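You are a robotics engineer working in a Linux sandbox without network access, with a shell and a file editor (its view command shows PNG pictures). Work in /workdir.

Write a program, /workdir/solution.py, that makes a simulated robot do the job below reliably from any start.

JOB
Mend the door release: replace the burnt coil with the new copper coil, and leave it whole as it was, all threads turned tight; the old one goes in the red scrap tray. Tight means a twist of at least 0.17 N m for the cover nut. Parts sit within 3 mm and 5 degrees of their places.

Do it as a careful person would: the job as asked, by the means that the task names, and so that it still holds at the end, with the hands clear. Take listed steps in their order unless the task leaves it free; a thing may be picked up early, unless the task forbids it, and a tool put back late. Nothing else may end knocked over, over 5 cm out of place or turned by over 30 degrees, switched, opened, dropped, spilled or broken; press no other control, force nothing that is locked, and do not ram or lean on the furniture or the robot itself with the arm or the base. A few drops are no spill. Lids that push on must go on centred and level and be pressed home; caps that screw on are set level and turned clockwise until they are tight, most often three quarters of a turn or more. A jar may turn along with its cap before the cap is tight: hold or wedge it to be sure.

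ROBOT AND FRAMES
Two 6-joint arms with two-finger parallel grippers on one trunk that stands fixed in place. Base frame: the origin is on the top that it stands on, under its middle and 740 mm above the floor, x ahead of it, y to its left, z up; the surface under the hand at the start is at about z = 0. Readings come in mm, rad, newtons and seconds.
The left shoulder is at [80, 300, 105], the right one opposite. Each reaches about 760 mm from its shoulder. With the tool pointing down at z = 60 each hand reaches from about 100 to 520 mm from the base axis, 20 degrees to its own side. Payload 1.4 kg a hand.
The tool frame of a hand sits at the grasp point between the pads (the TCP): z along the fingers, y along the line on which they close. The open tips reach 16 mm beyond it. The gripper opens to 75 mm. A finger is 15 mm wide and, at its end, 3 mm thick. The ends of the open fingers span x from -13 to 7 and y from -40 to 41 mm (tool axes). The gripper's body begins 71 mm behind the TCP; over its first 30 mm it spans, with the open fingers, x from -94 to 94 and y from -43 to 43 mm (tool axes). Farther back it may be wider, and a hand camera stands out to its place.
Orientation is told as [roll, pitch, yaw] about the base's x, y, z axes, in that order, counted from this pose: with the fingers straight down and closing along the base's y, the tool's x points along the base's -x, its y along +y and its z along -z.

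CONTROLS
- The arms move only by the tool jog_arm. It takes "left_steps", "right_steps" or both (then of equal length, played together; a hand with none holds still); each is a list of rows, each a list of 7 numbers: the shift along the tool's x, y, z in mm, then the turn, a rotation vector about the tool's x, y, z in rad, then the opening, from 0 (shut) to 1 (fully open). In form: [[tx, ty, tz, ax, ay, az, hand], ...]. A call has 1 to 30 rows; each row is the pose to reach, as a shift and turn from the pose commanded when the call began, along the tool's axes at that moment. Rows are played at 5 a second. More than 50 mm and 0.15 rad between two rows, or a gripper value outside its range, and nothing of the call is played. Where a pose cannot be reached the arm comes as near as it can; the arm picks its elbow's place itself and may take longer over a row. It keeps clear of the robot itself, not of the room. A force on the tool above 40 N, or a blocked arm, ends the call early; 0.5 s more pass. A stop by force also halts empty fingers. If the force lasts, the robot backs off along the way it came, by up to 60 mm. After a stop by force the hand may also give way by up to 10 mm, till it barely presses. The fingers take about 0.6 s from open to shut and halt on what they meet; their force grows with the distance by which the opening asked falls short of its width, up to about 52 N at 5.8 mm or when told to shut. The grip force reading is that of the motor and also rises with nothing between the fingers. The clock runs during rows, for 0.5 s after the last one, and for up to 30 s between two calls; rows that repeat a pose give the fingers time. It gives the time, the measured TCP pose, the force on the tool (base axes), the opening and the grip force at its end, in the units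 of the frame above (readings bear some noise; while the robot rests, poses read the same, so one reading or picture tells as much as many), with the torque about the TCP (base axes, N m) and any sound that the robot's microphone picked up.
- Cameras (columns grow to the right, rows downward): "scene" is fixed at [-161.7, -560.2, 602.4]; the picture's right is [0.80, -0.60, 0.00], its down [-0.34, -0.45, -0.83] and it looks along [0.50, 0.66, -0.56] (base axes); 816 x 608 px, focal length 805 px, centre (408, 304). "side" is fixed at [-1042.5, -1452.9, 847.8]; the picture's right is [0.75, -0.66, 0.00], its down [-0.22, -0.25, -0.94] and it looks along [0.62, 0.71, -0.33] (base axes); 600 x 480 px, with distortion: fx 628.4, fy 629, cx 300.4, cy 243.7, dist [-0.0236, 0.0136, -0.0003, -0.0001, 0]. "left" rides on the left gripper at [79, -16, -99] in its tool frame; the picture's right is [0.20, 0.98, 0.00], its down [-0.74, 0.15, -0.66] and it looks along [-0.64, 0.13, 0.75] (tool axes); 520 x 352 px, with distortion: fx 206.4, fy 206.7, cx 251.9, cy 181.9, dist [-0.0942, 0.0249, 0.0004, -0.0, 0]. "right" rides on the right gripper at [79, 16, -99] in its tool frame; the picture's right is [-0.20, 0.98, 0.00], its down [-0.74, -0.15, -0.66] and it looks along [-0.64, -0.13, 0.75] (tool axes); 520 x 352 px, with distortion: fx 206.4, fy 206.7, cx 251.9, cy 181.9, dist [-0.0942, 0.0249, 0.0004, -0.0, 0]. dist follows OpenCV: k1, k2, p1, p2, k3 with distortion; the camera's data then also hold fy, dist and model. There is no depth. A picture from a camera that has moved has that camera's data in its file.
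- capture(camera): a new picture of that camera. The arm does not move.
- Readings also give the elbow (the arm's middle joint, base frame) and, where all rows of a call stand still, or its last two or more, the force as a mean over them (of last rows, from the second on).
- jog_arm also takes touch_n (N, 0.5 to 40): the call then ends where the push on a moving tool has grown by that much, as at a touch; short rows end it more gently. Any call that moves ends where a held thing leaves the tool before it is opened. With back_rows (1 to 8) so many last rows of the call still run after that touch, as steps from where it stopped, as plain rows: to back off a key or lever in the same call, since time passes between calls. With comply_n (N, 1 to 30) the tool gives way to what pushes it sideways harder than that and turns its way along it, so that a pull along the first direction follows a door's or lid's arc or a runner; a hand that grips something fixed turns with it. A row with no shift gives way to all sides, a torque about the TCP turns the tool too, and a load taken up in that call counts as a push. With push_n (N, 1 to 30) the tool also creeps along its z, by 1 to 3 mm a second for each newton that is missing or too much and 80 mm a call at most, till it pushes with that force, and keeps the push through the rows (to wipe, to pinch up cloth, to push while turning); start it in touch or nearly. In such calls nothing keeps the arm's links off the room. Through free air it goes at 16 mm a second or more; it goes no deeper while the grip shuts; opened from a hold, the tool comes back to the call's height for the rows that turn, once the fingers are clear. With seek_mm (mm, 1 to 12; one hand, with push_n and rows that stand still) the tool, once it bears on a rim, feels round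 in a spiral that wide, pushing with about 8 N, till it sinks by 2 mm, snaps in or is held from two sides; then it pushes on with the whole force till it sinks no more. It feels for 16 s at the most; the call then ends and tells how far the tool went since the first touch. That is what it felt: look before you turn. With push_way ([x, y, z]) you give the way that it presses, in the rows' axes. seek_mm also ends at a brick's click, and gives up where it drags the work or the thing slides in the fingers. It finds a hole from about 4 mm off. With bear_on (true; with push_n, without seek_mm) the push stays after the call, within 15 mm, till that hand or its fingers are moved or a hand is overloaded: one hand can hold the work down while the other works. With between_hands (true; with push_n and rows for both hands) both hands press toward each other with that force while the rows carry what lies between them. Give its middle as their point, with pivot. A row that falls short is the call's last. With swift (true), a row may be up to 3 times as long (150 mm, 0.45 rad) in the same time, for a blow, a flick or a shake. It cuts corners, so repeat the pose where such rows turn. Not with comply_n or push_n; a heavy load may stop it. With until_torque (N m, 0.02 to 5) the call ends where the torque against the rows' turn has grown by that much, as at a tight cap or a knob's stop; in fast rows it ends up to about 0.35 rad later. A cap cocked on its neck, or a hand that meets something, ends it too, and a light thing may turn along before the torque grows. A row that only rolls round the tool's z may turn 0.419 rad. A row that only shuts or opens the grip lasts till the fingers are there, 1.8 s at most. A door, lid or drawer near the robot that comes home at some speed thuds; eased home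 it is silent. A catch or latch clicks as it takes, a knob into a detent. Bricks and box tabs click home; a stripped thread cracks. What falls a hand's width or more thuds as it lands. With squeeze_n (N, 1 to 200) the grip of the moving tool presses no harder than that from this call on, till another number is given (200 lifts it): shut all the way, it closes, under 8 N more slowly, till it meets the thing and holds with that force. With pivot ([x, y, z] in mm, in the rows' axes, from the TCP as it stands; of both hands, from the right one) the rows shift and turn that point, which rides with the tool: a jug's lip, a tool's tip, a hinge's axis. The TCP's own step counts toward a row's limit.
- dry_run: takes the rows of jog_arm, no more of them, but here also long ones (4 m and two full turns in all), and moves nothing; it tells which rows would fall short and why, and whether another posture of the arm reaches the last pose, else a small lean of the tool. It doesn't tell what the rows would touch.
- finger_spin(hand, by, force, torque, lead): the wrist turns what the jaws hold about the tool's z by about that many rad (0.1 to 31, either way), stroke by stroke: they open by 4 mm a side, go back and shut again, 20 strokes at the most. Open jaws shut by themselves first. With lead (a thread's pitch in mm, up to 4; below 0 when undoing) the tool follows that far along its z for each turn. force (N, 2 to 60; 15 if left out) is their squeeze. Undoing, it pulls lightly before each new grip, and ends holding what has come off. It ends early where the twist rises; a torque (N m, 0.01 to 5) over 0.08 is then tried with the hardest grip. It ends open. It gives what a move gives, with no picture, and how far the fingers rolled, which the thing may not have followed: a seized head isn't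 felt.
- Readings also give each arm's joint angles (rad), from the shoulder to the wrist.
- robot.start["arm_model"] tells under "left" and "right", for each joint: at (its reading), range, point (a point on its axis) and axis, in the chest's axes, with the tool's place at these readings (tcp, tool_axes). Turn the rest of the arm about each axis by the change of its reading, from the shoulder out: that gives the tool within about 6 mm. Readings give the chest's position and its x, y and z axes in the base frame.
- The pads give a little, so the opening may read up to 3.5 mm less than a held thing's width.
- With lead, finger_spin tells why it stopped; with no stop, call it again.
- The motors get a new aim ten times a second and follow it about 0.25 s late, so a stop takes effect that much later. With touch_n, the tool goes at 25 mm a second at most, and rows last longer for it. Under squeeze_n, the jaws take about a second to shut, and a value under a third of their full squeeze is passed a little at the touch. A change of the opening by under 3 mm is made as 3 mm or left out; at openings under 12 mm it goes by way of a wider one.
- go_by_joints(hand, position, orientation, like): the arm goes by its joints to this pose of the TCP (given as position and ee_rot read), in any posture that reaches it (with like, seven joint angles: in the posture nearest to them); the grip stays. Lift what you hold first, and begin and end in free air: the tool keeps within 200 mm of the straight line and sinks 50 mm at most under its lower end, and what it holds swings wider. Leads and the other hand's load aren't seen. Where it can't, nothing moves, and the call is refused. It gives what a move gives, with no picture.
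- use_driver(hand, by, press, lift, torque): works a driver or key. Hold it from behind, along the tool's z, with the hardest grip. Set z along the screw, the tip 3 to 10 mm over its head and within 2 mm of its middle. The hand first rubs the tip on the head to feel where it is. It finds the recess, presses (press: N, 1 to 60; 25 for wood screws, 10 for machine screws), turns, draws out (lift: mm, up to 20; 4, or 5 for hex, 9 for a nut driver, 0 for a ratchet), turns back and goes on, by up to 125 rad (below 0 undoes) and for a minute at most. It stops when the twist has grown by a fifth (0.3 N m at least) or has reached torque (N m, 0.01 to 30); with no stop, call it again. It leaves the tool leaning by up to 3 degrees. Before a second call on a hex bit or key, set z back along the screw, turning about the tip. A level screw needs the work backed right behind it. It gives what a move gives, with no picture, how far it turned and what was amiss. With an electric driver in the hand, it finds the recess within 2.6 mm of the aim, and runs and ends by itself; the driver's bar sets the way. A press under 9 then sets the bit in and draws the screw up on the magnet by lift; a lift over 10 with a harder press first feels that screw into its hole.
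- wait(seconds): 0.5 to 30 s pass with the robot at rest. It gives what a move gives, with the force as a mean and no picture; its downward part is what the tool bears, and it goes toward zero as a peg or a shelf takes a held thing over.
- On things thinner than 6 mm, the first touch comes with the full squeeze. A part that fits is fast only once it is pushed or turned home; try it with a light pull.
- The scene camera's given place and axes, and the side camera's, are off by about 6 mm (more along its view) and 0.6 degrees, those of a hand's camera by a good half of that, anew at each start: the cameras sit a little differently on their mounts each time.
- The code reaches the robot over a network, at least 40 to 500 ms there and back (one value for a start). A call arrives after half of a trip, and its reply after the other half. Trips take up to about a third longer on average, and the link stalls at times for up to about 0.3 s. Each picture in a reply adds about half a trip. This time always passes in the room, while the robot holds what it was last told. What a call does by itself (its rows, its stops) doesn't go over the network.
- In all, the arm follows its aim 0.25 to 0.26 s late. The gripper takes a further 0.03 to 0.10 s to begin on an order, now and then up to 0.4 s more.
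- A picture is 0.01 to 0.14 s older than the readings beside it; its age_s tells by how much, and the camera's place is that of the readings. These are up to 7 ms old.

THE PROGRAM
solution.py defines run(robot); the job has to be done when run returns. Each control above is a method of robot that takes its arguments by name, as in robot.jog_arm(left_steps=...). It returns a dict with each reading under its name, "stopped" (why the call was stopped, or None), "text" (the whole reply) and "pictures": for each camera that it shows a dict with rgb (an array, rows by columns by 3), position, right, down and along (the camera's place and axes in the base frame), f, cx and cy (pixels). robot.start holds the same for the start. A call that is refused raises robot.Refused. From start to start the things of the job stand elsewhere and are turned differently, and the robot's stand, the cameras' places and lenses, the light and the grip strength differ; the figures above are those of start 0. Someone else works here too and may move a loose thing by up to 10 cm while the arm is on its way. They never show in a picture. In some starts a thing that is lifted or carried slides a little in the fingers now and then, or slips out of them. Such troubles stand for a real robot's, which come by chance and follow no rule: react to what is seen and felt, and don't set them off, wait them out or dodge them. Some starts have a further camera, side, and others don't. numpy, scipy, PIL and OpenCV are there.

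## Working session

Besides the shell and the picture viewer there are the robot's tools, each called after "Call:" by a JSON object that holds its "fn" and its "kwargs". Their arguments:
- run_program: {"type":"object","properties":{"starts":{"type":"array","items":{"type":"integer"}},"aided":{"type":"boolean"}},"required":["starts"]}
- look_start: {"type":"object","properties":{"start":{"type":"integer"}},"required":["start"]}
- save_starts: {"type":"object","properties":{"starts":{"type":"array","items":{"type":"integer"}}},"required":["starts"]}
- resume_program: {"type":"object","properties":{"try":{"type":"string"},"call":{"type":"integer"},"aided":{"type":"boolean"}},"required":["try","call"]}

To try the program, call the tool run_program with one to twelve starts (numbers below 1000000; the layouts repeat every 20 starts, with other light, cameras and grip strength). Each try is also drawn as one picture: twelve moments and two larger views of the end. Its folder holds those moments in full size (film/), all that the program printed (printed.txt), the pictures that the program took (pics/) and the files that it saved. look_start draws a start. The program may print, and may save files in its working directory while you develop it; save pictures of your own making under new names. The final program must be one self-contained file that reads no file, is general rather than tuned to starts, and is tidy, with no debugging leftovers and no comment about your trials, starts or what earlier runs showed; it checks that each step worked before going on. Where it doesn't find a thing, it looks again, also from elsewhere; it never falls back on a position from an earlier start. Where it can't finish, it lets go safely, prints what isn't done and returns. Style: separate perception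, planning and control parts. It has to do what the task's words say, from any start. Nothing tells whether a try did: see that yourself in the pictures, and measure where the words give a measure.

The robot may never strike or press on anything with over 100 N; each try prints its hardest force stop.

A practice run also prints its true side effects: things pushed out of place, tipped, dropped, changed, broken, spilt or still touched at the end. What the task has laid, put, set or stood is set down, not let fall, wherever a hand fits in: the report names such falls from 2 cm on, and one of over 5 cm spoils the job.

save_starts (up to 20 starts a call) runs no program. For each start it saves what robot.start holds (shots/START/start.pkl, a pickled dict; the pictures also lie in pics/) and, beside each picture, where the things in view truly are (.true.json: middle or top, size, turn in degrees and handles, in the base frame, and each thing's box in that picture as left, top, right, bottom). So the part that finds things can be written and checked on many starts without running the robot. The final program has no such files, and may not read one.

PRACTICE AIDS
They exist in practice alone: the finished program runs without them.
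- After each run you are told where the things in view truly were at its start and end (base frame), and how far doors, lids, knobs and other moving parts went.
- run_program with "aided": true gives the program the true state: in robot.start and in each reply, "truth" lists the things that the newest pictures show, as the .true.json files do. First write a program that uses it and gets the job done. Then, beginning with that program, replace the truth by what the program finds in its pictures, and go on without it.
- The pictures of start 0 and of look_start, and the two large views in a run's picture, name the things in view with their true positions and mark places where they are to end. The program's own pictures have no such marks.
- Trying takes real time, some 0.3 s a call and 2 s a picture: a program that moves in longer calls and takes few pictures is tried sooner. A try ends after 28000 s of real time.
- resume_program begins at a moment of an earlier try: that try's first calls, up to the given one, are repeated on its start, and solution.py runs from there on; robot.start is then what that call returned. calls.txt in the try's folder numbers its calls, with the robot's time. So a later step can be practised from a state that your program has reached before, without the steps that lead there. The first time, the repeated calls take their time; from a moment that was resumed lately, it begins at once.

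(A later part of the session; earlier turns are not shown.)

```bash
cd /workdir; cat src/2_things.py
```

```text
# ------------------------------------------------------------------------------------------------
# Models of the things
# ------------------------------------------------------------------------------------------------

GREEN, BOARD, CREAM, WHITE = (98, 130, 106), (200, 195, 180), (205, 196, 172), (215, 208, 195)
SLATE, STEEL, BLACK, BROWN = (68, 69, 72), (140, 140, 132), (52, 50, 50), (90, 66, 50)
GOLD, COPPER, BLUE, RED = (215, 160, 50), (178, 88, 36), (64, 102, 176), (166, 52, 50)
SHADE = (136, 130, 119)

BOARD_TOP, BOARD_X, BOARD_Y = 8.0, (-115.0, 153.8), (-360.0, 339.2)
TRAY_FLOOR = 4.0
STUD_Y, STUD_TOP, PITCH = 32.0, 72.0, 1.0
LENGTHWISE = -np.pi / 2

# The ways in which parts can lie, each told by the part's own direction that then points up.
UPRIGHT, ON_SIDE, ON_END, UPSIDE_DOWN = BOX_RESTS = np.array([UP, ACROSS, [1, 0, 0], -UP])
NUT_RESTS = np.array([[0, np.sin(angle), np.cos(angle)] for angle in np.radians([0, 53, 84, 180])])


class Solid:
    """A convex body between a lower and an upper outline, with points along its edges.

    `trust` weighs its edges in a fit; below zero, it also voids the edges that border on it.
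    """

    def __init__(self, lower, upper, z0, z1, colour, frame=None, smooth=False, step=2.5, trust=1.0):
        frame = np.eye(4) if frame is None else frame
        count = len(lower)
        low = np.c_[np.array(lower, float), np.full(count, z0)]
        high = np.c_[np.array(upper, float), np.full(count, z1)]
        sides = np.cross(np.roll(low, -1, 0) - low, high - low)
        sides /= np.linalg.norm(sides, axis=1)[:, None]
        self.normals = np.vstack([sides, [0, 0, 1], [0, 0, -1]]) @ frame[:3, :3].T
        self.offsets = np.r_[(sides * low).sum(1), z1, -z0] + self.normals @ frame[:3, 3]
        low, high = transform(frame, low), transform(frame, high)
        self.corners = np.vstack([low, high])
        self.middle = self.corners.mean(0)
        self.radius = np.linalg.norm(self.corners - self.middle, axis=1).max()
        self.colour, self.trust = np.array(colour, float), trust

        rows = []
        for i in range(count if trust > 0 else 0):
            following = (i + 1) % count
            for a, b, other_face, rounded in ((high[i], high[following], count, False),
                                              (low[i], low[following], count + 1, False),
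                                              (low[i], high[i], (i - 1) % count, smooth)):
                length = np.linalg.norm(b - a)
                n = max(1, round(length / step))
                rows += [np.r_[a + (b - a) * (k + 0.5) / n, (b - a) / n, i, other_face, rounded]
                         for k in range(n)]
        rows = np.reshape(rows, (-1, 9))
        self.points, self.strides = rows[:, :3], rows[:, 3:6]
        self.faces, self.rounded = rows[:, 6:8].astype(int), rows[:, 8] > 0

    def moved(self, frame):
        other = copy.copy(self)
        other.normals, other.strides = self.normals @ frame[:3, :3].T, self.strides @ frame[:3, :3].T
        other.offsets = self.offsets + other.normals @ frame[:3, 3]
        other.points, other.corners, other.middle = (
            transform(frame, points) for points in (self.points, self.corners, self.middle))
        return other

    def edges_facing(self, eye):
        front = (self.normals @ eye > self.offsets)[self.faces]
        return np.where(self.rounded, front[:, 0] ^ front[:, 1], front[:, 0] | front[:, 1])

    def hit(self, eye, rays):
        """The distance along each ray to the solid, and the face that it meets."""
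        slope = rays @ self.normals.T
        reach = (self.offsets - self.normals @ eye) / np.where(slope == 0, 1e-12, slope)
        entering = np.where(slope < 0, reach, -np.inf)
        near, far = entering.max(1), np.where(slope >= 0, reach, np.inf).min(1)
        return np.where((near < far) & (near > 0), near, np.inf), entering.argmax(1)


def rectangle(xs, ys):
    (x0, x1), (y0, y1) = sorted(xs), sorted(ys)
    return [[x0, y0], [x1, y0], [x1, y1], [x0, y1]]


def box(xs, ys, zs, colour, **options):
    return Solid(rectangle(xs, ys), rectangle(xs, ys), *zs, colour, **options)


def cylinder(x, y, radius, zs, colour, sides=24, **options):
    angles = np.arange(sides) * 2 * np.pi / sides
    radius *= 2 / (1 + np.cos(np.pi / sides))
    outline = np.c_[x + radius * np.cos(angles), y + radius * np.sin(angles)]
    return Solid(outline, outline, *zs, colour, smooth=True, **options)


def bench_solids():
    """The mat, the board, the jig and the release's body in it."""
    solids = [box((-175, 180), (-420, 400), (-5, 0), GREEN, trust=0),
              box(BOARD_X, BOARD_Y, (0, BOARD_TOP), BOARD, step=6, trust=0.7),
              box((-26.9, 26.9), (-115, 55.3), (8, 20), STEEL, trust=0.6),
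              box((-26.8, 5.8), (-115.3, -107), (20, 47.4), STEEL, trust=0.6),
              box((-26.8, 5.8), (-63.8, -56.3), (20, 47.4), STEEL, trust=0.6),
              box((5.8, 26.9), (-115.3, -56.2), (20, 47), STEEL, trust=0.6),
              box((-25, 5.8), (-107, -63.8), (20, 44), GOLD, trust=-1)]
    for s in (-1, 1):
        solids += [box((27.3 * s, 35.6 * s), (-123.9, -94.1), (8, 15), SLATE),
                   box((27.3 * s, 35.6 * s), (33.8, 63.8), (8, 15), SLATE),
                   box((11.2 * s, 27.3 * s), (-123.9, -115.5), (8, 15), SLATE),
                   box((11.2 * s, 27.3 * s), (55.5, 63.8), (8, 15), SLATE),
                   box((13.6 * s, 16.55 * s), (-21.55, 21.55), (20, 27), BLACK),
                   box((-13.6, 13.6), (18.6 * s, 21.55 * s), (20, 27), BLACK),
                   box((-6, 6), (7 * s, 13 * s), (20, 20.1), GOLD, step=1.5),
                   cylinder(0, STUD_Y * s, 3, (20, STUD_TOP), STEEL, sides=10, trust=-1)]
    return solids


def board_rim():
    """A screen over the board's outline, which would pass for the edge of a pale part."""
    strips = [((x - 7, x + 7), BOARD_Y) for x in BOARD_X] + [(BOARD_X, (y - 9, y + 9)) for y in BOARD_Y]
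    return [box(xs, ys, (0, BOARD_TOP + 0.1), BOARD, trust=-1) for xs, ys in strips]


def holes(radius, top):
    return [cylinder(s * STUD_Y, 0, radius, (top - 1, top + 0.02), (25, 25, 30), sides=16)
            for s in (-1, 1)]


def nut_solids():
    """A cover nut's head, the crown on it, the collar under it and the bore in that."""
    return [cylinder(0, 0, 11.8, (5.3, 14.5), BLACK), cylinder(0, 0, 8, (14.5, 16), BLACK, trust=0),
            cylinder(0, 0, 7.4, (0, 5.3), BLACK),
            cylinder(0, 0, 3, (-0.02, 1), (8, 8, 8), sides=16, trust=2)]


def cover_solids():
    """The cover's shell, the shade in its open underside and the holes for the studs."""
    return [box((-54, 54), (-27, 27), (0, 42), CREAM), box((-51, 51), (-24, 24), (-0.02, 1), SHADE),
            *holes(3.8, 42)]


def coil_solids(winding, bobbin):
    along_x = pose([0, 0, 14.2], rotation([0, np.pi / 2, 0]))
    return [cylinder(0, 0, 12.9, (-14.2, 14.2), winding, frame=along_x),
            box((-14.2, 14.2), (-12.9, 12.9), (0, 2), bobbin),
            *(box((14.2 * s, 18.15 * s), (-12.9, 12.9), (0, 27), bobbin) for s in (-1, 1))]


def tray_solids():
    solids = [box((-53, 53), (-48, 48), (0, TRAY_FLOOR), RED, trust=0)]
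    for s in (-1, 1):
        solids += [box((-55, 55), (48 * s, 50 * s), (0, 26.5), RED, step=4),
                   box((53 * s, 55 * s), (-48, 48), (0, 26.5), RED, step=4)]
    return solids


# Sections of a finger from its tip up: height, extent along x, inner and outer face along y.
FINGER = np.array([[-16.0, -4.8, 5.4, 0.25, 2.32],
                   [-11.1, -6.3, 9.6, -0.05, 3.03],
                   [5.5, -5.5, 24.2, 0.38, 5.37],
                   [45.0, -7.2, 58.8, 2.71, 19.28]])


def gripper_solids(opening, swell=0.0, trust=1.0):
    solids = [box((-40, 94), (-90, 90), (66, 110), BLACK, trust=-1)]
    for s in (-1, 1):
        sections = [rectangle((x0 - swell, x1 + swell),
                              (s * (opening / 2 + inner - swell), s * (opening / 2 + outer + swell)))
                    for _, x0, x1, inner, outer in FINGER]
        for i, share in enumerate((1, 1, 0.5)):
            solids.append(Solid(sections[i], sections[i + 1], FINGER[i, 0] - swell,
                                FINGER[i + 1, 0], BLACK, step=1.5, trust=trust * share))
        solids.append(box((-10, 80), (s * (opening / 2 - 1), s * (opening / 2 + 30)), (40, 75),
                          BLACK, trust=-1))
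    return solids


class Part:
    """A loose thing: its shape, how to handle it, and where it is believed to be.

    `rests` are the ways it can lie, `grip` is the height of the grasp point, `lean` how far a hand
    has room to lean at it, `poise` how far its weight lies above its middle, and `catch` how far
    above its seat it stands when it misses the studs or the pocket. `pose` is in the bench frame,
    or in the hand frame while `holder` has it.
    """

    def __init__(self, name, solids, rests=(UPRIGHT,), grip=0.0, squeeze=28, lean=0.62, poise=0.0,
                 seat=None, catch=0.0, hover=None, turns=(0.0,), is_round=False):
        self.name, self.solids, self.rests, self.poise = name, solids, rests, poise
        self.grip, self.squeeze, self.lean = grip, squeeze, lean
        self.seat, self.catch, self.turns, self.is_round = seat, catch, turns, is_round
        self.hover = catch + 3.5 if hover is None else hover
        self.corners = np.vstack([solid.corners for solid in solids])
        self.extent = np.ptp(self.corners, axis=0)
        self.middle = np.array([0, 0, self.extent[2] / 2])
        footprint = grid(*(spaced(-half, half, 9) for half in self.extent[:2] / 2))
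        self.outline = np.vstack([np.c_[footprint, np.full(len(footprint), height)]
                                  for height in (0, self.extent[2])])
        self.shroud = box(*np.transpose(self.middle + np.outer([-1, 1], self.extent / 2 + 3)), BLACK,
                          trust=-1)
        self.pose, self.cov, self.drift = None, None, None
        self.place, self.holder, self.failed_grips, self.drags = 'unknown', None, [], 0

    @property
    def centre(self):
        return transform(self.pose, self.middle)

    def width(self, grip):
        """Its width between the jaws of a hand at `grip` in its own frame."""
        return self.extent[np.abs(grip[:3, 1]).argmax()]

    def faces(self, up):
        """Its rests and their like round its own z; if it is round, those toward `up`."""
        yaws = [np.arctan2(-up[0], up[1])] if self.is_round else [0, np.pi]
        return [rotation([0, 0, yaw]) @ rest for rest in self.rests for yaw in yaws]

    def stature(self, face):
        """The height of its weight when it lies with `face` up."""
        return ((self.middle + self.poise * UP - self.corners) @ face).max()

    def falls_to(self, up):
        """The face that is up once it has been let go with its own direction `up` upward."""
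        return max(self.faces(up), key=lambda face: face @ up / self.stature(face))

    def turned(self, frame, face, way):
        """A pose of it, turned about its middle till its own direction `face` points along `way`."""
        axes = rotation(aligning(frame[:3, :3] @ face, way)) @ frame[:3, :3]
        return pose(transform(frame, self.middle) - axes @ self.middle, axes)

    def squared(self, frame):
        """Its pose in a hand once the jaws have squared and centred it."""
        if self.is_round:
            frame = frame @ level(yaw=np.arctan2(-frame[1, 0], frame[1, 1]))
        face = max([*np.eye(3), *-np.eye(3)], key=lambda normal: normal @ frame[1, :3])
        return level(y=-transform(frame, self.middle)[1]) @ self.turned(frame, face, ACROSS)

    def lowered(self, frame, floor):
        return raised(frame, floor - transform(frame, self.corners)[:, 2].min())

    def resting(self, frame, floor):
        """The pose into which it falls from `frame` on to the height `floor`."""
        return self.lowered(self.turned(frame, self.falls_to(frame[2, :3]), UP), floor)

    def attitudes(self, rests):
        """Its poses, at all headings, when it lies at the origin in one of these ways."""
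        frames = []
        for rest in rests:
            frame = self.lowered(self.turned(level(*-self.middle), rest, UP), 0)
            spans, flat = np.abs(frame[:3, :3]) @ self.extent, abs(rest[2]) > 0.99
            yaws = spaced(0, np.pi if flat else 2 * np.pi, 12 / np.hypot(*spans[:2]))[1:]
            frames += [level(yaw=yaw) @ frame for yaw in ([0.0] if flat and self.is_round else yaws)]
        return frames

    def looseness(self, frame, flat):
        """The covariance of its points being a mm off `frame`: any way, or only sliding if `flat`."""
        spans, free = np.abs(frame[:3, :3]) @ self.extent, float(not flat)
        turns = np.array([free, free, 1]) / (np.sqrt(spans @ spans - spans ** 2) / 2)
        into = adjoint(pose(self.middle, frame[:3, :3].T))
        return into @ variance(1, 1, free, *turns) @ into.T

    def same_way_round(self, frame):
        """A pose of it or the one half a turn round that looks alike, whichever is nearer its last."""
        last = frame if self.pose is None else self.pose
        return frame if last[:3, 0] @ frame[:3, 0] >= 0 else frame @ level(yaw=np.pi)

    def believe(self, place, frame, cov, drift, holder=None):
        """Sets where it is, how well that is known, and how much that loosens between looks."""
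        self.place, self.pose, self.cov, self.drift, self.holder = place, frame, cov, drift, holder

    def lay(self, frame, flat=True, doubt=1.5):
        """Notes it as lying loose, either `flat` on a face or propped up."""
        looseness = self.looseness(frame, flat)
        self.believe('loose', frame, looseness * doubt ** 2, looseness * 0.1)

    def lose(self, frame):
        self.believe('unknown', frame, None, None)

    def mount(self, height=0.0):
        rise = 0.5 if self.is_round else 0.0
        self.believe('mounted', raised(self.seat, height), variance(0.4, 0.4, rise, 0, 0, 0.004),
                     variance(0.03, 0.03, rise, 0, 0, 0))


class World:
    """All the things of the job."""

    def __init__(self):
        def seat(height, y=0.0):
            return level(0, y, height, LENGTHWISE)

        def nut(y):
            return Part('cover nut', nut_solids(), NUT_RESTS, 19.5, squeeze=200, seat=seat(62, y),
                        catch=10, turns=(0.0, np.pi / 2, np.pi), is_round=True)

        def coil(name, winding, bobbin):
            return Part(name, coil_solids(winding, bobbin), BOX_RESTS, 28, seat=seat(20), catch=7.5,
                        turns=(0.0, np.pi))

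        self.bench = bench_solids()
        self.nuts = [nut(STUD_Y), nut(-STUD_Y)]
        self.cover = Part('cover', cover_solids(), BOX_RESTS, 32, lean=0.79, poise=6, seat=seat(20),
                          catch=14, hover=31)
        self.bar = Part('retainer bar', [box((-41, 41), (-8, 8), (0, 9), BLUE)] + holes(3.6, 9),
                        (UPRIGHT, ON_SIDE), 20, seat=seat(48), catch=24)
        self.burnt = coil('burnt coil', (46, 42, 40), BROWN)
        self.coil = coil('new coil', COPPER, WHITE)
        self.tray = Part('scrap tray', tray_solids())
        self.parts = self.nuts + [self.cover, self.bar, self.burnt, self.coil, self.tray]
        for part in self.nuts + [self.cover, self.bar, self.burnt]:
            part.mount()

    def standing(self, *besides):
        """The parts whose place on the bench is known."""
        return [part for part in self.parts
                if part.place in ('mounted', 'loose') and part not in besides]

    def astray(self, *besides):
        """The parts that have been lost sight of."""
        return [part for part in self.parts
                if part.place == 'unknown' and part.pose is not None and part not in besides]

    def held(self):
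        return [part for part in self.parts if part.place == 'held']

    def in_tray(self, part):
        return part.place == self.tray.place == 'loose' and bool(
            (np.abs(transform(inverse(self.tray.pose), part.centre)) < (44, 39, 26)).all())
```

```bash
cd /workdir; cat src/1_geometry.py; cat dev/t55.py; echo ------; cat dev/t56.py; echo ------; cat dev/t57.py; echo -----; cat dev/wrap.py; echo ----; cat dev/solution_wrap.py; cat dev/ed.py; cat build.sh
```

```text
"""Mend the door release: take it apart, swap the burnt coil for the new one, put it together.

Lengths are in mm, angles in rad, and poses are 4 x 4 matrices in these frames:
  bench: on the table under the middle of the release's cover, z up, the latch housing at -y;
  part:  at the middle of a part's underside, z up, x along its length;
  hand:  at the grasp point, z up the fingers, x away from the camera, the jaws closing along y.

The arms' readings are degrees off, so each hand is guided by its own camera: the edges of models
of the things are fitted to its pictures, which tells where the hand and the things truly are.
"""
import copy
import itertools

import cv2
import numpy as np


class Setback(Exception):
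    """A step went wrong in a way that another attempt may mend."""


class Unfinished(Exception):
    """The job cannot go on."""


# ------------------------------------------------------------------------------------------------
# Geometry
# ------------------------------------------------------------------------------------------------

TOOL_SIGNS = np.array([-1.0, 1.0, -1.0])  # The tool's axes in the hand frame.
ACROSS, UP = np.eye(3)[1:]


def rotation(vector):
    return cv2.Rodrigues(np.array(vector, float))[0]


def rotation_vector(axes):
    return cv2.Rodrigues(np.array(axes, float))[0].ravel()


def aligning(way, goal):
    """The rotation vector that turns one unit vector into another."""
    axis = np.cross(way, goal) + [1e-9, 0, 0]
    return axis / np.linalg.norm(axis) * np.arccos(np.clip(way @ goal, -1, 1))


def nearest_rotation(axes):
    u, _, v = np.linalg.svd(axes)
    return u @ v


def pose(position, axes):
    result = np.eye(4)
    result[:3, :3], result[:3, 3] = axes, position
    return result


def level(x=0.0, y=0.0, z=0.0, yaw=0.0):
    return pose([x, y, z], rotation([0, 0, yaw]))


def raised(frame, height):
    return level(z=height) @ frame


def inverse(frame):
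    return pose(-frame[:3, :3].T @ frame[:3, 3], frame[:3, :3].T)


def transform(frame, points):
    return np.asarray(points) @ frame[:3, :3].T + frame[:3, 3]


def twist(motion):
    """The pose given by a shift and a rotation vector."""
    return pose(motion[:3], rotation(motion[3:]))


def untwist(frame):
    return np.r_[frame[:3, 3], rotation_vector(frame[:3, :3])]


def adjoint(frame):
    """Carries a small twist from the axes of `frame` to those it is given in."""
    axes = frame[:3, :3]
    return np.block([[axes, np.cross(frame[:3, 3], axes.T).T], [np.zeros((3, 3)), axes]])


def heading(frame):
    return np.arctan2(frame[1, 0] - frame[0, 1], frame[0, 0] + frame[1, 1])


def tilt(frame):
    return np.arccos(np.clip(frame[2, 2], -1, 1))


def wrap(angle):
    return (angle + np.pi) % (2 * np.pi) - np.pi


def variance(*deviations):
    return np.diag(np.square(np.array(deviations, float)))


def in_axes(frame, covariance):
    """The covariance of a twist, told along the axes of `frame`."""
    turn = np.kron(np.eye(2), frame[:3, :3].T)
    return turn @ covariance @ turn.T


def matrix_root(covariance):
    values, vectors = np.linalg.eigh(covariance)
    return vectors * np.sqrt(np.maximum(values, 0))


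def grid(xs, ys):
    return np.array(list(itertools.product(xs, ys)), float)


def spaced(low, high, step):
    return np.linspace(low, high, int(np.ceil((high - low) / step)) + 1)


import sys,glob; sys.path.insert(0,'/workdir/dev')
from core import *
import core,wrap,pickle,numpy as np,re,os
rows=[]
for r in sorted(glob.glob('runs/029_*')+glob.glob('runs/031_*')):
    tr=open(r+'/trace.txt').read(); m=re.search(r'CHECKPOINT step 8 call (\d+)',tr); n8=int(m.group(1))
    files=sorted(glob.glob(r+'/look_*.pkl')); prev=None; out={'tray':[],'coil':[]}
    for f in files:
        n=int(f[-8:-4])
        if n>n8: break
        s=pickle.load(open(f,'rb'))
        if prev is not None:
            cam=(prev['eye'].hand(prev['q'])@prev['eye'].mount)[:3,3]
            for k,i in (('tray',6),('coil',5)):
                a,b=prev['states'][i],s['states'][i]
                if b[1] is None: continue
                if a[1] is None or not np.allclose(a[1],b[1]):
                    t=[t for t in (prev['truth'] or []) if wrap.TN.get(t['name'])==k]
                    if t: e=b[1][:2,3]-(np.array(t[0]['centre'])-prev['origin'])[:2]+([0,1] if k=='tray' else 0); d=np.linalg.norm(b[1][:3,3]-cam); out[k].append((n,d,np.linalg.norm(e),np.sqrt(np.trace(b[2][:2,:2])))); rows.append((k,d,np.linalg.norm(e)))
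        prev=s
    print(r[5:],*[k+' '+' '.join('%d:%.0f/%.1f/%.1f'%x for x in (v[:2]+v[2:][-1:]))+' n%d'%len(v) for k,v in out.items()],sep=' | ')
rows=np.array([(k=='tray',d,e) for k,d,e in rows])
for lo in range(100,520,50):
    for t in (0,1):
        e=rows[(rows[:,0]==t)&(rows[:,1]>lo)&(rows[:,1]<lo+50),2]
        if len(e): print(lo,'tray' if t else 'coil',len(e),np.percentile(e,[50,90,100]).round(1))
------
import sys; sys.path.insert(0,'/workdir/dev')
from core import *
import core,wrap,pickle,numpy as np,cv2
ims=[]
for a in sys.argv[1:]:
    r,n=a.split(':')
    eye,pic,q,op,w=wrap.replay(f'runs/{r}/look_{int(n):04d}.pkl')
    est=w.tray.pose; w.tray.lose(None)
    L=eye.observe(pic,q,op,w); v=eye.view(pic,q,op,w,w.tray); row=[]
    s=locate_upright(v,w.tray,search_places(np.zeros(2),np.inf))
    for F in (s.pose,level(20,-276,8,np.pi/2),level(20,-276,8,0)):
        F2,l=v.fit(F,w.tray.looseness(F,True)*.3)
        print(r,n,wrap.pf(F2),'q %.2f/%d gain %.1f'%(l.quality,l.sought,v.gain(F2)))
        c=pic.pixels(transform(v.ground,[[20,-276,20]]))[0].astype(int); x0,y0=max(c[0]-50,0),max(c[1]-40,0)
        im=wrap.draw(pic,[l],k=5,crop=(x0,y0,x0+100,y0+80),gain=1); row.append(cv2.resize(im,(500,400)))
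    ims.append(np.hstack(row))
cv2.imwrite('dev/a.png',np.vstack(ims))
------
import sys; sys.path.insert(0,'/workdir/dev')
from loc import *
V,p,ter,H=views('031_start161','cover',[418,416,414])
T=core.level(56,-22,8,np.radians(-91))
for v in V:
    F,l=v.fit(T,p.looseness(T,True)); print('true',pf(F),'q%.2f/%d gain %.0f'%(l.quality,l.sought,v.gain(F)))
s=core.Sighting(V,p,T,True); print('true sighting',s.evidence,s.quality)
ALL.clear(); b=core.locate(V,p,core.search_places(np.array([44,-22.]),45),ter); print('best',pf(b.pose),b.evidence,b.quality,b.flat)
for v in V:
    F,l=v.fit(b.pose,p.looseness(b.pose,False)*.6); print('wrong',pf(F),'q%.2f/%d gain %.0f'%(l.quality,l.sought,v.gain(F)))
for a in ALL:
    if a.pose[2,2]>.9: print('  upright tried',pf(a.pose),'%.0f %.2f'%(a.evidence,a.quality),a.flat)
sheet([tile(v,p,T) for v in V]+[tile(v,p,b.pose) for v in V],3)
-----
import sys,os,pickle,copy,time,traceback
sys.path.insert(0,'/workdir/dev')
import importlib, numpy as np, cv2
core=importlib.import_module(os.environ.get('CORE','core'))
np.set_printoptions(precision=2,suppress=True,linewidth=220)
KEY=['nutA','nutB','cover','bar','burnt','coil','tray']
TN={'cover nut':'nut','release cover':'cover','copper coil':'coil','burnt coil':'burnt','red scrap tray':'tray'}
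class S: n=0; out=None; truth=None; origin=None; looks=0; job=None; t=0
def say(*a):
    if S.out: print('[%d]'%S.n,*a,file=S.out,flush=True)
def f(v,k=1): return '('+' '.join('%.*f'%(k,x) for x in v)+')'
def pf(T):
    y=core.heading(T); l=core.rotation_vector(core.rotation([0,0,-y])@T[:3,:3])
    return f(T[:3,3])+f(np.degrees([l[0],l[1],y]))
class Proxy:
    def __init__(s,r): s.r=r; s.start=r.start; s.Refused=r.Refused; s.note(r.start)
    def note(s,d):
        if 'truth' in d:
            S.truth=[t for t in d['truth'] if 'centre' in t and 'size' in t]
            for t in S.truth:
                if t['name']=='repair board' and S.origin is None: S.origin=np.array([t['centre'][0]-20,t['centre'][1]+10,0])
    def __getattr__(s,name):
        def call(**kw):
            S.n+=1
            try: d=getattr(s.r,name)(**kw)
            except s.Refused as e: S.n-=1; say('REFUSED',name,e); raise
            s.note(d)
            if name=='capture': S.shot=d['pictures'][kw['camera']]
            else:
                side='left' if 'left_steps' in kw or kw.get('hand')=='left' else 'right'
                extra=[l for l in d['text'].split('\n') if not l.startswith(('left_','right_','chest','time_s','left joints','right joints','stops so far'))]
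                rows=kw.get(side+'_steps',[]); S.t=d.get('time_s')
                say('   ',name,side,len(rows),{k:v for k,v in kw.items() if not k.endswith('steps')} or '','t',S.t,'w',d.get(side+'_grip_width'),'F',d.get(side+'_contact_force'),'Mz',d.get(side+'_ft_torque',[0]*3)[2],extra or '')
            return d
        return call
def states(w): return [(p.place,None if p.pose is None else p.pose.copy(),p.cov,p.drift) for p in w.parts]
def truth_of(key,est):
    if not S.truth or S.origin is None: return None
    c=[t for t in S.truth if TN.get(t['name'],'bar' if ('bar' in t['name'] or 'retain' in t['name']) else None)==key.rstrip('AB')]
    if not c: return None
    return min(c,key=lambda t:np.linalg.norm(np.array(t['centre'])-S.origin-est))
def mid(p,T): return core.transform(T,[0,0,{'cover nut':8,'retainer bar':5}.get(p.name,p.extent[2]/2)])
def install():
    E=core.Eye; obs=E.observe
    def observe(s,picture,q,opening,world):
        snap=dict(eye=copy.deepcopy(s),states=states(world),q=q,opening=opening,shot={k:v for k,v in S.shot.items() if k!='rgb'},png=cv2.imencode('.png',S.shot['rgb'])[1],truth=S.truth,origin=S.origin)
        pickle.dump(snap,open('look_%04d.pkl'%S.n,'wb')); before=s.hand(q); t0=time.time(); S.looks+=1
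        L=obs(s,picture,q,opening,world)
        if L is None: say('LOOK FAILED',pf(before)); return L
        H=s.hand(q); txt=''
        for k,p in zip(KEY,world.parts):
            if p in L and L[p].sought>3:
                txt+=' %s:%.2f/%d'%(k,L[p].quality,L[p].sought)
                T=H@p.pose if p.place=='held' else p.pose; t=truth_of(k,mid(p,T))
                if p.place=='held': txt+='HELD'+pf(p.pose)+'at'+pf(T)
                if t:
                    e=mid(p,T)-(np.array(t['centre'])-S.origin)
                    if np.abs(e).max()>1.3 or p.place=='held': txt+='err'+f(e)+('tilt%s'%t['tilt'] if t['tilt'] else '')
        say('look',pf(H),'jump',f(H[:3,3]-before[:3,3]),'bench:%.2f/%d'%(L['bench'].quality,L['bench'].sought)+txt,'%.1fs'%(time.time()-t0))
        return L
    E.observe=observe
    def traced(cls,name):
        fn=getattr(cls,name)
        def g(*a,**k):
            def nm(x):
                if isinstance(x,core.Part): return KEY[S.job.world.parts.index(x)]
                if isinstance(x,core.Arm): return x.side
                if isinstance(x,core.Sighting): return 'ev%.0f q%.2f '%(x.evidence,x.quality)+f(x.pose[:3,3])+'up'+f(x.pose[2,:3],2)
                if isinstance(x,np.ndarray) and x.shape==(4,4): return pf(x)
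                if isinstance(x,(float,int,bool,np.bool_)): return '%.2f'%x
                if isinstance(x,tuple): return '<'+' '.join(nm(y) for y in x)+'>'
                return ''
            say('>',name,*[nm(x) for x in a])
            try: r=fn(*a,**k)
            except (core.Setback,core.Unfinished) as e: say('<',name,'RAISED',e); raise
            if r is not None: say('<',name,nm(r))
            return r
        setattr(cls,name,staticmethod(g) if isinstance(cls,type) and isinstance(cls.__dict__[name],staticmethod) else g)
    rec=core.Job.recover
    def recover(s):
        checkpoint(s,S.step,'ck_r%04d.pkl'%S.n); return rec(s)
    core.Job.recover=recover
    for n in 'drag survey spot find seek_fallen travel settle pick park put_down insert turn_nut comes_away start_nut recover rest'.split():
        if hasattr(core.Job,n): traced(core.Job,n)
    for n in 'plan_drag plan_pick plan_parking plan_turning locate locate_upright'.split(): traced(core,n)
    tr=core.Arm._track
    def track(s,path,*a,**k):
        q0=s.q.copy(); r=tr(s,path,*a,**k); P=np.array([q0]+list(path)); run=[]
        for j in range(6):
            d=np.diff(P[:,j])[::-1]; d=d[np.abs(d)>1e-4]
            if not len(d): run.append(0); continue
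            n=np.argmax(np.r_[np.sign(d)!=np.sign(d[0]),True]); run.append(d[:n].sum())
        cmd=s.chain.solve(s.command,s.q,slack=.1); e=s.eye.hand(s.q)[:3,3]-s.eye.hand(path[-1])[:3,3]
        say('    track',s.side,'run',f(np.array(run)*1e3,0),'err',f((s.q-path[-1])*1e3,0),'lag',f((cmd-s.q)*1e3,0),'mm',f(e))
        pickle.dump((S.n,s.side,P,s.q.copy(),cmd,bool(s.held),s.jaws),open('track.pkl','ab'))
        return r
    core.Arm._track=track
    traced(core.Arm,'press'); traced(core.Arm,'approach'); traced(core.Arm,'rub'); traced(E,'calibrate')
def inject(p_drop,bias,seed):
    """deliberate drops during carries, and a bias at insertion"""
    rng=np.random.default_rng(seed); fol=core.Arm.follow; S.drops={}
    def follow(s,frames,jaws=None):
        if s.held and len(frames)>2 and S.in_travel:
            key=(S.step,); P=np.array([s.pose[:3,3]]+[x[:3,3] for x in frames]); d=np.cumsum(np.linalg.norm(np.diff(P,axis=0),axis=1))
            if d[-1]>15 and S.drops.get(key,0)<1 and rng.random()<p_drop*(1 if d[-1]>50 else .3):
                S.drops[key]=1; k=int(np.searchsorted(d,rng.uniform(.1,1)*d[-1])); path=s._joint_path(frames[:k+3]); k=min(k,len(path)-1)
                say('INJECT drop',s.held.name,'at',pf(frames[k]@s.held.pose)); w=min(s.opening+14,75)
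                path=path+[path[-1]]*2; j=[0]*k+[w]*3+[0]*9
                s._track(path,s.lead,0,j[:len(path)+2]); s.set_jaws(0); raise core.Setback('injected')
        return fol(s,frames,jaws)
    core.Arm.follow=follow; tr=core.Job.travel
    def travel(*a,**k):
        S.in_travel=True
        try: return tr(*a,**k)
        finally: S.in_travel=False
    core.Job.travel=travel; S.in_travel=False
    if bias:
        st=core.Job.settle
        def settle(s,arm,part,goal,points,tol):
            if part.holder and S.drops.get(('b',S.step)) is None:
                S.drops[('b',S.step)]=1; a=rng.uniform(0,6.28); D=core.level(bias*np.cos(a),bias*np.sin(a)); say('INJECT bias',f(D[:2,3]))
                return st(s,arm,part,lambda:D@goal(),points,tol)
            return st(s,arm,part,goal,points,tol)
        core.Job.settle=settle
def checkpoint(job,i,name=None):
    r=job.robot; job.robot=None
    for a in job.arms: a.robot=None
    pickle.dump((job,S.n,S.origin),open(name or 'ck_%02d.pkl'%i,'wb')); say('RECOVER step' if name else 'CHECKPOINT step',i,'call',S.n)
    job.robot=r
    for a in job.arms: a.robot=r
def load(path):
    job,n,o=pickle.load(open(path,'rb')); w=core.World(); job.world.bench=w.bench
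    for p,q in zip(job.world.parts,w.parts):
        for k,v in q.__dict__.items():
            if k not in ('pose','cov','drift','place','holder') and (k in ('solids','grip','hover','catch','extent','squeeze','rests','outline','middle','corners','lean') or not hasattr(p,k)): setattr(p,k,v)
    return job,n,o
def run(robot,resume=None,first=0,upto=99,after=None,drop=0,bias=0,at=None,shift=None):
    S.out=open('trace.txt','w'); say('WALL',time.strftime('%H:%M:%S')); install(); robot=Proxy(robot); inject(drop,bias,int(abs(sum(robot.start['left_position']))*1000)+first); t0=time.time()
    if resume:
        job,S.n,S.origin=load('/workdir/runs/%s/ck_%s.pkl'%(resume,'r%04d'%at if at else '%02d'%first)); job.robot=robot
        for a in job.arms: a.robot=robot
    else: job=core.Job(robot)
    S.job=job; steps=job.steps(); ok=True
    try:
        for i,(name,step,subject) in enumerate(steps):
            if i<first: continue
            checkpoint(job,i)
            if i>=upto: break
            say('STEP',i,name); S.step=i
            if shift==i:
                say('INJECT bench shift')
                for a in job.arms: a.eye.bench=a.eye.bench@core.level(-20,30,0,0.04)
            try:
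                if at and i==first:
                    first_try=[1]; real=step
                    def step(x):
                        if first_try: first_try.pop(); raise core.Setback('resumed')
                        return real(x)
                job.persist(step,subject)
            except (core.Unfinished,robot.Refused) as e:
                print('STOPPED at step',i,name,e); ok=False; break
        if after: after(job,robot)
        if upto==99 or not ok: job.withdraw()
    except Exception:
        traceback.print_exc(); ok=False; say(traceback.format_exc())
    for a in job.arms: say(a.side,'offset',f(a.eye.offset*1e3,0),'bench',pf(a.eye.bench),'origin',S.origin,'lead',f(a.lead[0]*1e3,0),f(a.lead[1]*1e3,0))
    say('WALL',time.strftime('%H:%M:%S')); print('OK' if ok else 'FAILED','calls',S.n,'looks',S.looks,'t',S.t,'real %.0f'%(time.time()-t0))
def replay(path):
    s=pickle.load(open(path,'rb')); w=core.World()
    for p,st in zip(w.parts,s['states']): p.place,p.pose,p.cov,p.drift=st
    shot=dict(s['shot'],rgb=cv2.imdecode(s['png'],1)); S.truth,S.origin=s['truth'],s['origin']
    return s['eye'],core.Picture(shot),s['q'],s['opening'],w
def draw(pic,layers,k=2,crop=None,gain=1.2):
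    im=cv2.resize((pic.rgb*gain).clip(0,255).astype(np.uint8)[:,:,::-1],None,fx=k,fy=k,interpolation=cv2.INTER_CUBIC)
    for l in layers:
        e=l.edges
        if e is None or not len(e): continue
        uv=pic.pixels(core.transform(l.pose,e.points)); o,st=e.match(pic,2); m=o-((uv-e.pixels)*e.across).sum(1)[:,None]; ok=(st*(np.abs(m)<1)).max(1)
        for p,g,pale in zip(uv,ok,e.pale):
            cv2.circle(im,tuple(int(v) for v in np.round(((p+.5)*k-.5)*16)),14,((255,200,0) if pale else (0,255,0)) if g>.3 else (0,0,255),-1,cv2.LINE_AA,4)
    return im if crop is None else im[crop[1]*k:crop[3]*k,crop[0]*k:crop[2]*k]
----
import sys; sys.path.insert(0,'/workdir/dev')
import wrap
def run(robot):
    k=int(abs(sum(robot.start['right_position']))*10)
    wrap.run(robot,drop=0.3,bias=2.5*(k%2),shift=9 if k%3==0 else None)
G,T,P,L,C,J=['/workdir/src/%s.py'%n for n in '1_geometry 2_things 3_perception 4_planning 5_control 6_job'.split()]
W='/workdir/dev/wrap.py'
def sub(path,a,b,count=1):
    s=open(path).read(); assert a in s,(path,a); open(path,'w').write(s.replace(a,b,count))
def between(path,a,b,new):
    s=open(path).read(); i=s.index(a); j=s.index(b,i) if b else len(s); open(path,'w').write(s[:i]+new+s[j:])
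#!/bin/bash
cd /workdir; cat src/[1-6]_*.py > dev/core.py; python -c "import sys; sys.path.insert(0,'dev'); import core"
```

```bash
cd /workdir; cat dev/t30.py; cat dev/t53.py; ls runs | tail -30; ls shots | wc -l; ls shots | tr '\n' ' '
```

```text
import sys,glob; sys.path.insert(0,'/workdir/dev')
from wrap import *
for r in sorted(glob.glob('/workdir/runs/%s*'%sys.argv[1]))[int(sys.argv[2])::2]:
    fs=sorted(glob.glob(r+'/look_*.pkl')); out=r[-2:]
    for x in (fs[0],fs[3]):
        e,pic,q,op,w=replay(x); B=e.bench.copy(); e.forget_bench(); w.tray.lose(None); w.coil.lose(None); t0=time.time()
        ok=e.find_bench(pic,q,op,w); out+=' | %s d%.1f %.0fs'%(ok,np.linalg.norm((e.bench-B)[:2,3]),time.time()-t0)
        for k,p in (('tray',w.tray),('coil',w.coil)):
            t0=time.time(); v=e.view(pic,q,op,w,p); s=core.locate_upright(v,p,core.search_places(np.zeros(2),np.inf))
            if s is None: out+=' %s:-'%k
            else:
                F=s.pose; t=truth_of(k,mid(p,F)); out+=' %s:%.2f/%.0f e%.1f'%(k,s.quality,s.evidence,np.linalg.norm((mid(p,F)-np.array(t['centre'])+S.origin)[:2]) if t else -1)
            out+=' %.0fs'%(time.time()-t0)
    print(out,flush=True)
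import sys; sys.path.insert(0,'/workdir/dev')
from core import *
import wrap,pickle,numpy as np,cv2
ims=[]
for a in sys.argv[1:]:
    r,n=a.split(':')
    eye,pic,q,op,w=wrap.replay(f'runs/{r}/look_{int(n):04d}.pkl')
    for p in w.held(): p.holder=None
    print('prior',wrap.pf(eye.hand(q)))
    L0=eye._layers(inverse(eye.hand(q)@eye.mount),w)
    L=eye.observe(pic,q,op,w); H=eye.hand(q); print('post',wrap.pf(H),L and {(k if k=='bench' else k.name):(round(l.quality,2),int(l.sought)) for k,l in L.items() if l.sought>3})
    ims.append(wrap.draw(pic,L.values() if L else [],k=2))
cv2.imwrite('dev/a.png',np.vstack(ims))
027_start112
027_start113
027_start117
028_start101
029_start121
029_start122
029_start124
029_start125
029_start131
029_start132
029_start133
029_start134
029_start135
029_start136
029_start138
029_start139
030_start0
030_start1
031_start141
031_start142
031_start143
031_start147
031_start148
031_start151
031_start152
031_start154
031_start158
031_start161
031_start162
031_start172
20
0 1 10 11 12 13 14 15 16 17 18 19 2 3 4 5 6 7 8 9 
```

```bash
cd /workdir; grep -h -o "'[^']*commanded pose[^']*'" runs/02[4-9]*/trace.txt runs/031*/trace.txt | sed 's/[0-9.]\+/N/g' | sort | uniq -c | sort -rn | head -20; echo; grep -h -o "'[^']*torque grew[^']*'" runs/029*/trace.txt runs/031*/trace.txt | sed 's/[0-9.]\+/N/g' | sort | uniq -c | sort -rn | head; echo; grep -n "track right" runs/031_start143/trace.txt | awk -F'run' '{print $1, $2}' | sed 's/run//' | awk 'NR<=400' | sed -n 1,70p | cut -c1-150
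```

```text
    103 'stopped in row N (left hand): the torque grew by the amount asked; the commanded pose is now the measured one'
     45 'stopped in row N (right hand): the torque grew by the amount asked; the commanded pose is now the measured one'
      7 'stopped in row N (left hand): the held thing left the tool; the commanded pose is now the measured one'
      6 'stopped in row N (right hand): the held thing left the tool; the commanded pose is now the measured one'
      3 'stopped in row N (left hand): the force on the tool passed its limit at N N (the readings are from after the stop); the commanded pose is now the measured one'
      2 'stopped in row N (right hand): the force on the tool passed its limit at N N (the readings are from after the stop); the commanded pose is now the measured one'

     44 'stopped in row N (left hand): the torque grew by the amount asked; the commanded pose is now the measured one'
     24 'stopped in row N (right hand): the torque grew by the amount asked; the commanded pose is now the measured one'

8:[1]     track right   (-130 -503 493 38 19 -133) err (2 -10 1 -2 2 -5) lag (-9 -18 17 21 15 -12) mm (-0.2 -0.0 1.6)
38:[9]     track right   (939 430 -544 92 -7 948) err (-3 11 -16 4 -10 1) lag (9 11 -5 16 -9 14) mm (1.3 2.5 0.4)
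44:[11]     track right   (35 193 -129 -27 21 -45) err (-2 7 -2 6 1 -4) lag (9 13 -16 -29 16 -12) mm (0.2 -1.5 -1.7)
48:[13]     track right   (176 -70 109 -37 -5 -1582) err (1 14 -5 2 -4 5) lag (6 -40 22 -26 -15 -20) mm (-0.5 1.1 -4.0)
63:[16]     track right   (14 -200 390 -201 10 2734) err (-4 7 -2 5 0 -2) lag (11 -35 20 -29 17 17) mm (0.8 -1.5 -2.1)
68:[18]     track right   (-12 20 56 -58 -20 -20) err (3 -1 2 -4 -1 -1) lag (-10 20 17 -22 -18 -15) mm (-1.0 1.0 -0.1)
74:[22]     track right   (-8 -297 475 -178 -0 -3857) err (-4 -6 5 -10 -3 -0) lag (-3 -24 14 -15 3 -16) mm (1.6 0.5 1.2)
79:[25]     track right   (6 -294 476 -184 0 3858) err (1 8 -5 5 -13 -2) lag (7 -38 24 -31 -6 17) mm (-2.1 1.3 -1.4)
85:[29]     track right   (-7 -292 468 -176 12 -3841) err (-2 -2 0 -5 5 9) lag (-5 -29 20 -22 12 -26) mm (1.9 -0.3 1.1)
90:[32]     track right   (6 -294 469 -177 1 3838) err (0 10 -9 3 -13 3) lag (8 -41 29 -30 -6 13) mm (-0.6 2.4 -0.9)
96:[36]     track right   (-7 -293 469 -176 13 -3846) err (-5 -8 10 -15 8 -2) lag (-2 -25 12 -12 9 -14) mm (3.6 -0.5 1.1)
101:[39]     track right   (7 -302 484 -188 1 3844) err (2 5 -0 1 -8 2) lag (6 -39 22 -29 -11 13) mm (-1.7 0.9 -1.7)
107:[43]     track right   (-7 -294 470 -177 3 -3848) err (-5 3 -7 -0 7 10) lag (-2 -38 29 -27 9 -26) mm (3.6 -0.6 1.0)
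112:[46]     track right   (7 -298 476 -181 2 3839) err (-0 -2 9 -5 -6 -1) lag (8 -33 13 -23 -11 16) mm (-1.5 -0.3 -1.4)
118:[50]     track right   (-7 -295 472 -178 4 -3846) err (-3 -1 -3 -2 6 16) lag (-5 -34 24 -24 11 -32) mm (2.3 -0.4 1.4)
123:[53]     track right   (6 -297 475 -181 1 3831) err (2 0 4 -5 -4 7) lag (6 -35 16 -21 -14 8) mm (-0.7 1.2 -0.9)
129:[57]     track right   (-7 -296 475 -178 3 -3850) err (-3 -8 11 -17 9 11) lag (-5 -26 8 -9 8 -27) mm (2.9 -0.5 1.0)
134:[60]     track right   (7 -303 487 -189 1 3835) err (-1 -2 7 -4 -5 -4) lag (9 -32 13 -22 -12 17) mm (-1.0 -0.3 -0.5)
140:[64]     track right   (-7 -297 476 -179 1 -3847) err (-5 1 -5 1 -4 13) lag (-3 -35 23 -26 4 -29) mm (1.5 -0.4 1.0)
144:[65]     track right   (0 -1 -34 35 0 0) err (1 2 31 -25 -1 -1) lag (-1 -2 -49 44 1 1) mm (-1.5 -1.1 -9.0)
149:[68]     track right   (6 -290 466 -173 -1 3834) err (2 2 -3 2 5 7) lag (6 -36 21 -27 11 7) mm (0.4 0.1 -0.4)
155:[72]     track right   (-7 -298 478 -180 1 -3848) err (-4 0 -4 -1 -4 11) lag (-3 -35 22 -24 4 -27) mm (1.5 -0.1 0.6)
159:[73]     track right   (0 -1 -34 35 0 0) err (2 1 34 -29 -1 1) lag (-2 -1 -52 48 1 -1) mm (-1.4 -0.9 -9.3)
164:[76]     track right   (6 -293 471 -176 -1 3832) err (2 4 -3 3 5 7) lag (5 -38 22 -28 12 6) mm (0.2 0.2 -0.8)
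170:[80]     track right   (-7 -297 476 -179 -2 -3851) err (-5 -7 6 -9 -12 7) lag (-2 -28 13 -17 -5 -23) mm (0.4 0.1 0.7)
174:[81]     track right   (0 -1 -34 35 0 0) err (0 4 29 -24 1 -2) lag (-0 -4 -47 43 -1 2) mm (-0.6 -1.3 -8.9)
179:[84]     track right   (6 -289 462 -170 -5 3834) err (2 -4 11 -7 0 2) lag (5 -31 8 -18 -17 10) mm (-1.2 -0.1 -1.4)
185:[88]     track right   (-7 -299 479 -180 -4 -3849) err (-4 1 -4 1 -6 10) lag (-4 -35 22 -26 -11 -27) mm (0.7 -0.1 0.7)
189:[89]     track right   (0 -1 -34 35 0 0) err (1 3 11 -12 2 0) lag (-1 -3 -29 31 -2 -0) mm (-0.0 0.2 -4.0)
194:[92]     track right   (6 -299 490 -190 -2 3835) err (-0 3 -4 1 7 -1) lag (8 -38 21 -25 10 12) mm (1.3 -0.2 -0.6)
206:[98]     track right   (-2 16 -137 121 0 -2) err (1 -1 -13 5 -0 6) lag (-1 20 -4 13 0 -6) mm (-0.1 1.2 3.7)
219:[99]     track right   (-1189 11 -15 83 -2 559) err (-14 -31 33 3 17 8) lag (7 49 -48 14 -0 3) mm (-10.2 -4.1 -0.9)
559:[252]     track right   (1142 697 -534 -62 -17 -455) err (-3 2 2 3 -2 16) lag (10 21 -21 -28 -14 -32) mm (-1.0 -1.6 -1.0)
564:[254]     track right   (-12 20 49 -56 -20 -20) err (6 -7 9 -3 7 16) lag (-10 30 9 -22 -23 -36) mm (-2.1 -0.4 0.8)
568:[256]     track right   (-12 20 49 -56 -20 -20) err (1 -2 -0 2 -4 4) lag (-9 28 14 -26 -15 -32) mm (-1.4 0.4 0.6)
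573:[259]     track right   (0 11 -266 264 0 0) err (-2 -3 12 -9 0 10) lag (2 26 -31 26 -0 -10) mm (-0.2 -0.8 -1.6)
577:[261]     track right   (-893 10 935 -416 -8 648) err (-2 -22 30 3 4 11) lag (-3 45 -13 -28 -20 -2) mm (-8.8 -1.7 -1.1)
582:[263]     track right   (-12 55 44 -60 -20 -20) err (-1 -15 28 -3 4 11) lag (-4 42 -14 -23 -20 -30) mm (-7.4 -1.1 -2.2)
586:[265]     track right   (-12 20 44 -60 -20 -20) err (1 -14 16 -4 3 4) lag (-5 48 -13 -20 -20 -28) mm (-3.4 -0.4 -0.3)
590:[267]     track right   (-12 20 44 -60 -20 -20) err (-0 -3 10 1 4 3) lag (-4 45 -12 -23 -23 -30) mm (-3.1 -0.9 -1.1)
594:[269]     track right   (-12 20 44 -60 -20 -20) err (0 0 8 1 1 -1) lag (-5 42 -10 -23 -22 -27) mm (-2.6 -0.4 -1.6)
598:[271]     track right   (-12 20 44 -60 -20 -20) err (-4 -3 12 -2 -4 -3) lag (-1 44 -14 -21 -17 -25) mm (-3.3 -0.6 -1.8)
602:[273]     track right   (-12 20 44 -60 -20 -20) err (-2 -6 15 -3 2 4) lag (-1 48 -17 -19 -22 -30) mm (-3.8 -1.1 -1.8)
606:[275]     track right   (-12 20 44 -60 -20 -20) err (-2 -1 10 -0 2 -2) lag (-0 43 -12 -20 -22 -26) mm (-3.1 -1.0 -1.8)
610:[277]     track right   (-12 20 44 -60 -20 -20) err (1 6 8 2 0 1) lag (-2 36 -10 -22 -21 -28) mm (-3.5 -0.1 -2.9)
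617:[279]     track right   (0 -11 -26 37 0 0) err (-0 -30 14 1 2 1) lag (0 -5 -36 18 -2 -1) mm (-3.1 -0.8 4.0)
623:[280]     track right   (417 -156 152 -57 -3 417) err (4 -25 4 4 -8 21) lag (4 -6 10 -30 -8 -14) mm (-2.3 2.1 4.5)
626:[282]     track right   (-1 54 52 -94 1 -23) err (3 -3 11 2 2 20) lag (-3 31 2 -28 -2 -39) mm (-3.6 -0.8 -1.6)
634:[286]     track right   (-2 -34 -84 118 0 -2) err (-2 -28 9 5 1 8) lag (-2 1 -33 14 -1 -31) mm (-1.9 -1.5 3.6)
643:[288]     track right   (19 8 -257 277 20 -13) err (8 -1 1 1 0 14) lag (-1 28 -28 16 13 -38) mm (-1.6 1.5 -0.2)
650:[290]     track right   (-108 -112 348 -236 1 892) err (17 -26 5 14 -2 19) lag (-21 3 5 -41 2 -15) mm (-5.2 1.8 3.6)
654:[292]     track right   (248 -5 8 -38 2 -1745) err (7 -10 -2 4 -2 15) lag (-1 -9 12 -34 2 -41) mm (-1.6 1.6 2.5)
666:[294]     track right   (-172 2 95 -66 -3 822) err (9 -17 7 1 1 11) lag (-16 -2 3 -31 -17 -11) mm (-2.2 1.0 1.8)
671:[296]     track right   (-14 34 43 -64 -20 -20) err (9 -5 4 3 5 13) lag (-18 32 4 -33 -21 -42) mm (-2.1 0.4 0.0)
675:[298]     track right   (-12 21 43 -64 -20 -20) err (3 -5 5 -2 2 7) lag (-17 35 2 -30 -21 -42) mm (-0.8 0.3 -0.1)
680:[301]     track right   (0 -19 -41 60 0 0) err (-1 -10 1 3 -0 14) lag (1 -9 -27 14 0 -14) mm (-0.2 0.1 1.8)
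691:[305]     track right   (-1 -18 -103 120 0 -1) err (2 -21 10 5 1 12) lag (-2 4 -37 12 -1 -12) mm (-4.0 -0.1 2.1)
699:[306]     track right   (12 30 -136 111 6 -46) err (-4 -17 12 -1 -1 4) lag (9 45 -41 16 14 -34) mm (-2.9 -1.3 0.9)
706:[308]     track right   (196 -167 407 -230 -1 1196) err (9 -17 5 4 3 17) lag (-4 4 3 -35 10 -20) mm (-2.1 0.7 1.8)
710:[310]     track right   (256 -6 7 -28 -6 -1749) err (4 -1 0 -3 -2 13) lag (-1 -9 7 -29 -14 -43) mm (-0.8 1.7 -0.1)
722:[312]     track right   (-187 -20 102 -93 -6 931) err (4 -10 7 -2 3 5) lag (-13 0 0 -29 -19 -11) mm (-1.3 -0.1 0.4)
727:[314]     track right   (-12 26 43 -64 -20 -20) err (-4 -3 5 1 -1 0) lag (-11 35 -1 -32 -18 -39) mm (-1.0 -1.2 -0.4)
732:[317]     track right   (0 -20 -41 60 0 0) err (-0 -2 2 4 -1 11) lag (0 -6 -33 12 1 -11) mm (-1.4 -0.2 0.1)
736:[319]     track right   (-393 209 22 -83 0 -580) err (-15 -9 14 -6 2 -8) lag (5 40 -8 -25 -18 -24) mm (-2.1 -4.7 -1.1)
741:[321]     track right   (-12 20 43 -60 -20 -20) err (-8 -9 13 -6 8 -2) lag (1 42 -10 -24 -24 -29) mm (-1.9 -3.7 -0.8)
745:[323]     track right   (-12 20 43 -60 -20 -20) err (-7 -6 11 -5 4 -1) lag (4 44 -13 -22 -23 -28) mm (-1.6 -2.6 -0.9)
749:[325]     track right   (-12 20 43 -60 -20 -20) err (-5 -2 6 0 0 -1) lag (5 42 -8 -24 -22 -28) mm (-1.7 -1.4 -0.8)
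758:[330]     track right   (-1 -30 -89 119 0 -1) err (-0 -13 13 -0 2 3) lag (0 5 -45 15 -2 -3) mm (-3.3 -0.6 0.2)
771:[332]     track right   (-223 -162 21 -4 15 -214) err (-7 -20 7 -25 0 -7) lag (0 12 -4 -4 13 -24) mm (3.4 -2.3 1.5)
1092:[454]     track right   (1271 565 -424 -35 2 -298) err (-3 19 -19 1 -1 7) lag (6 14 -15 -30 14 -37) mm (2.4 3.5 -2.0)
```

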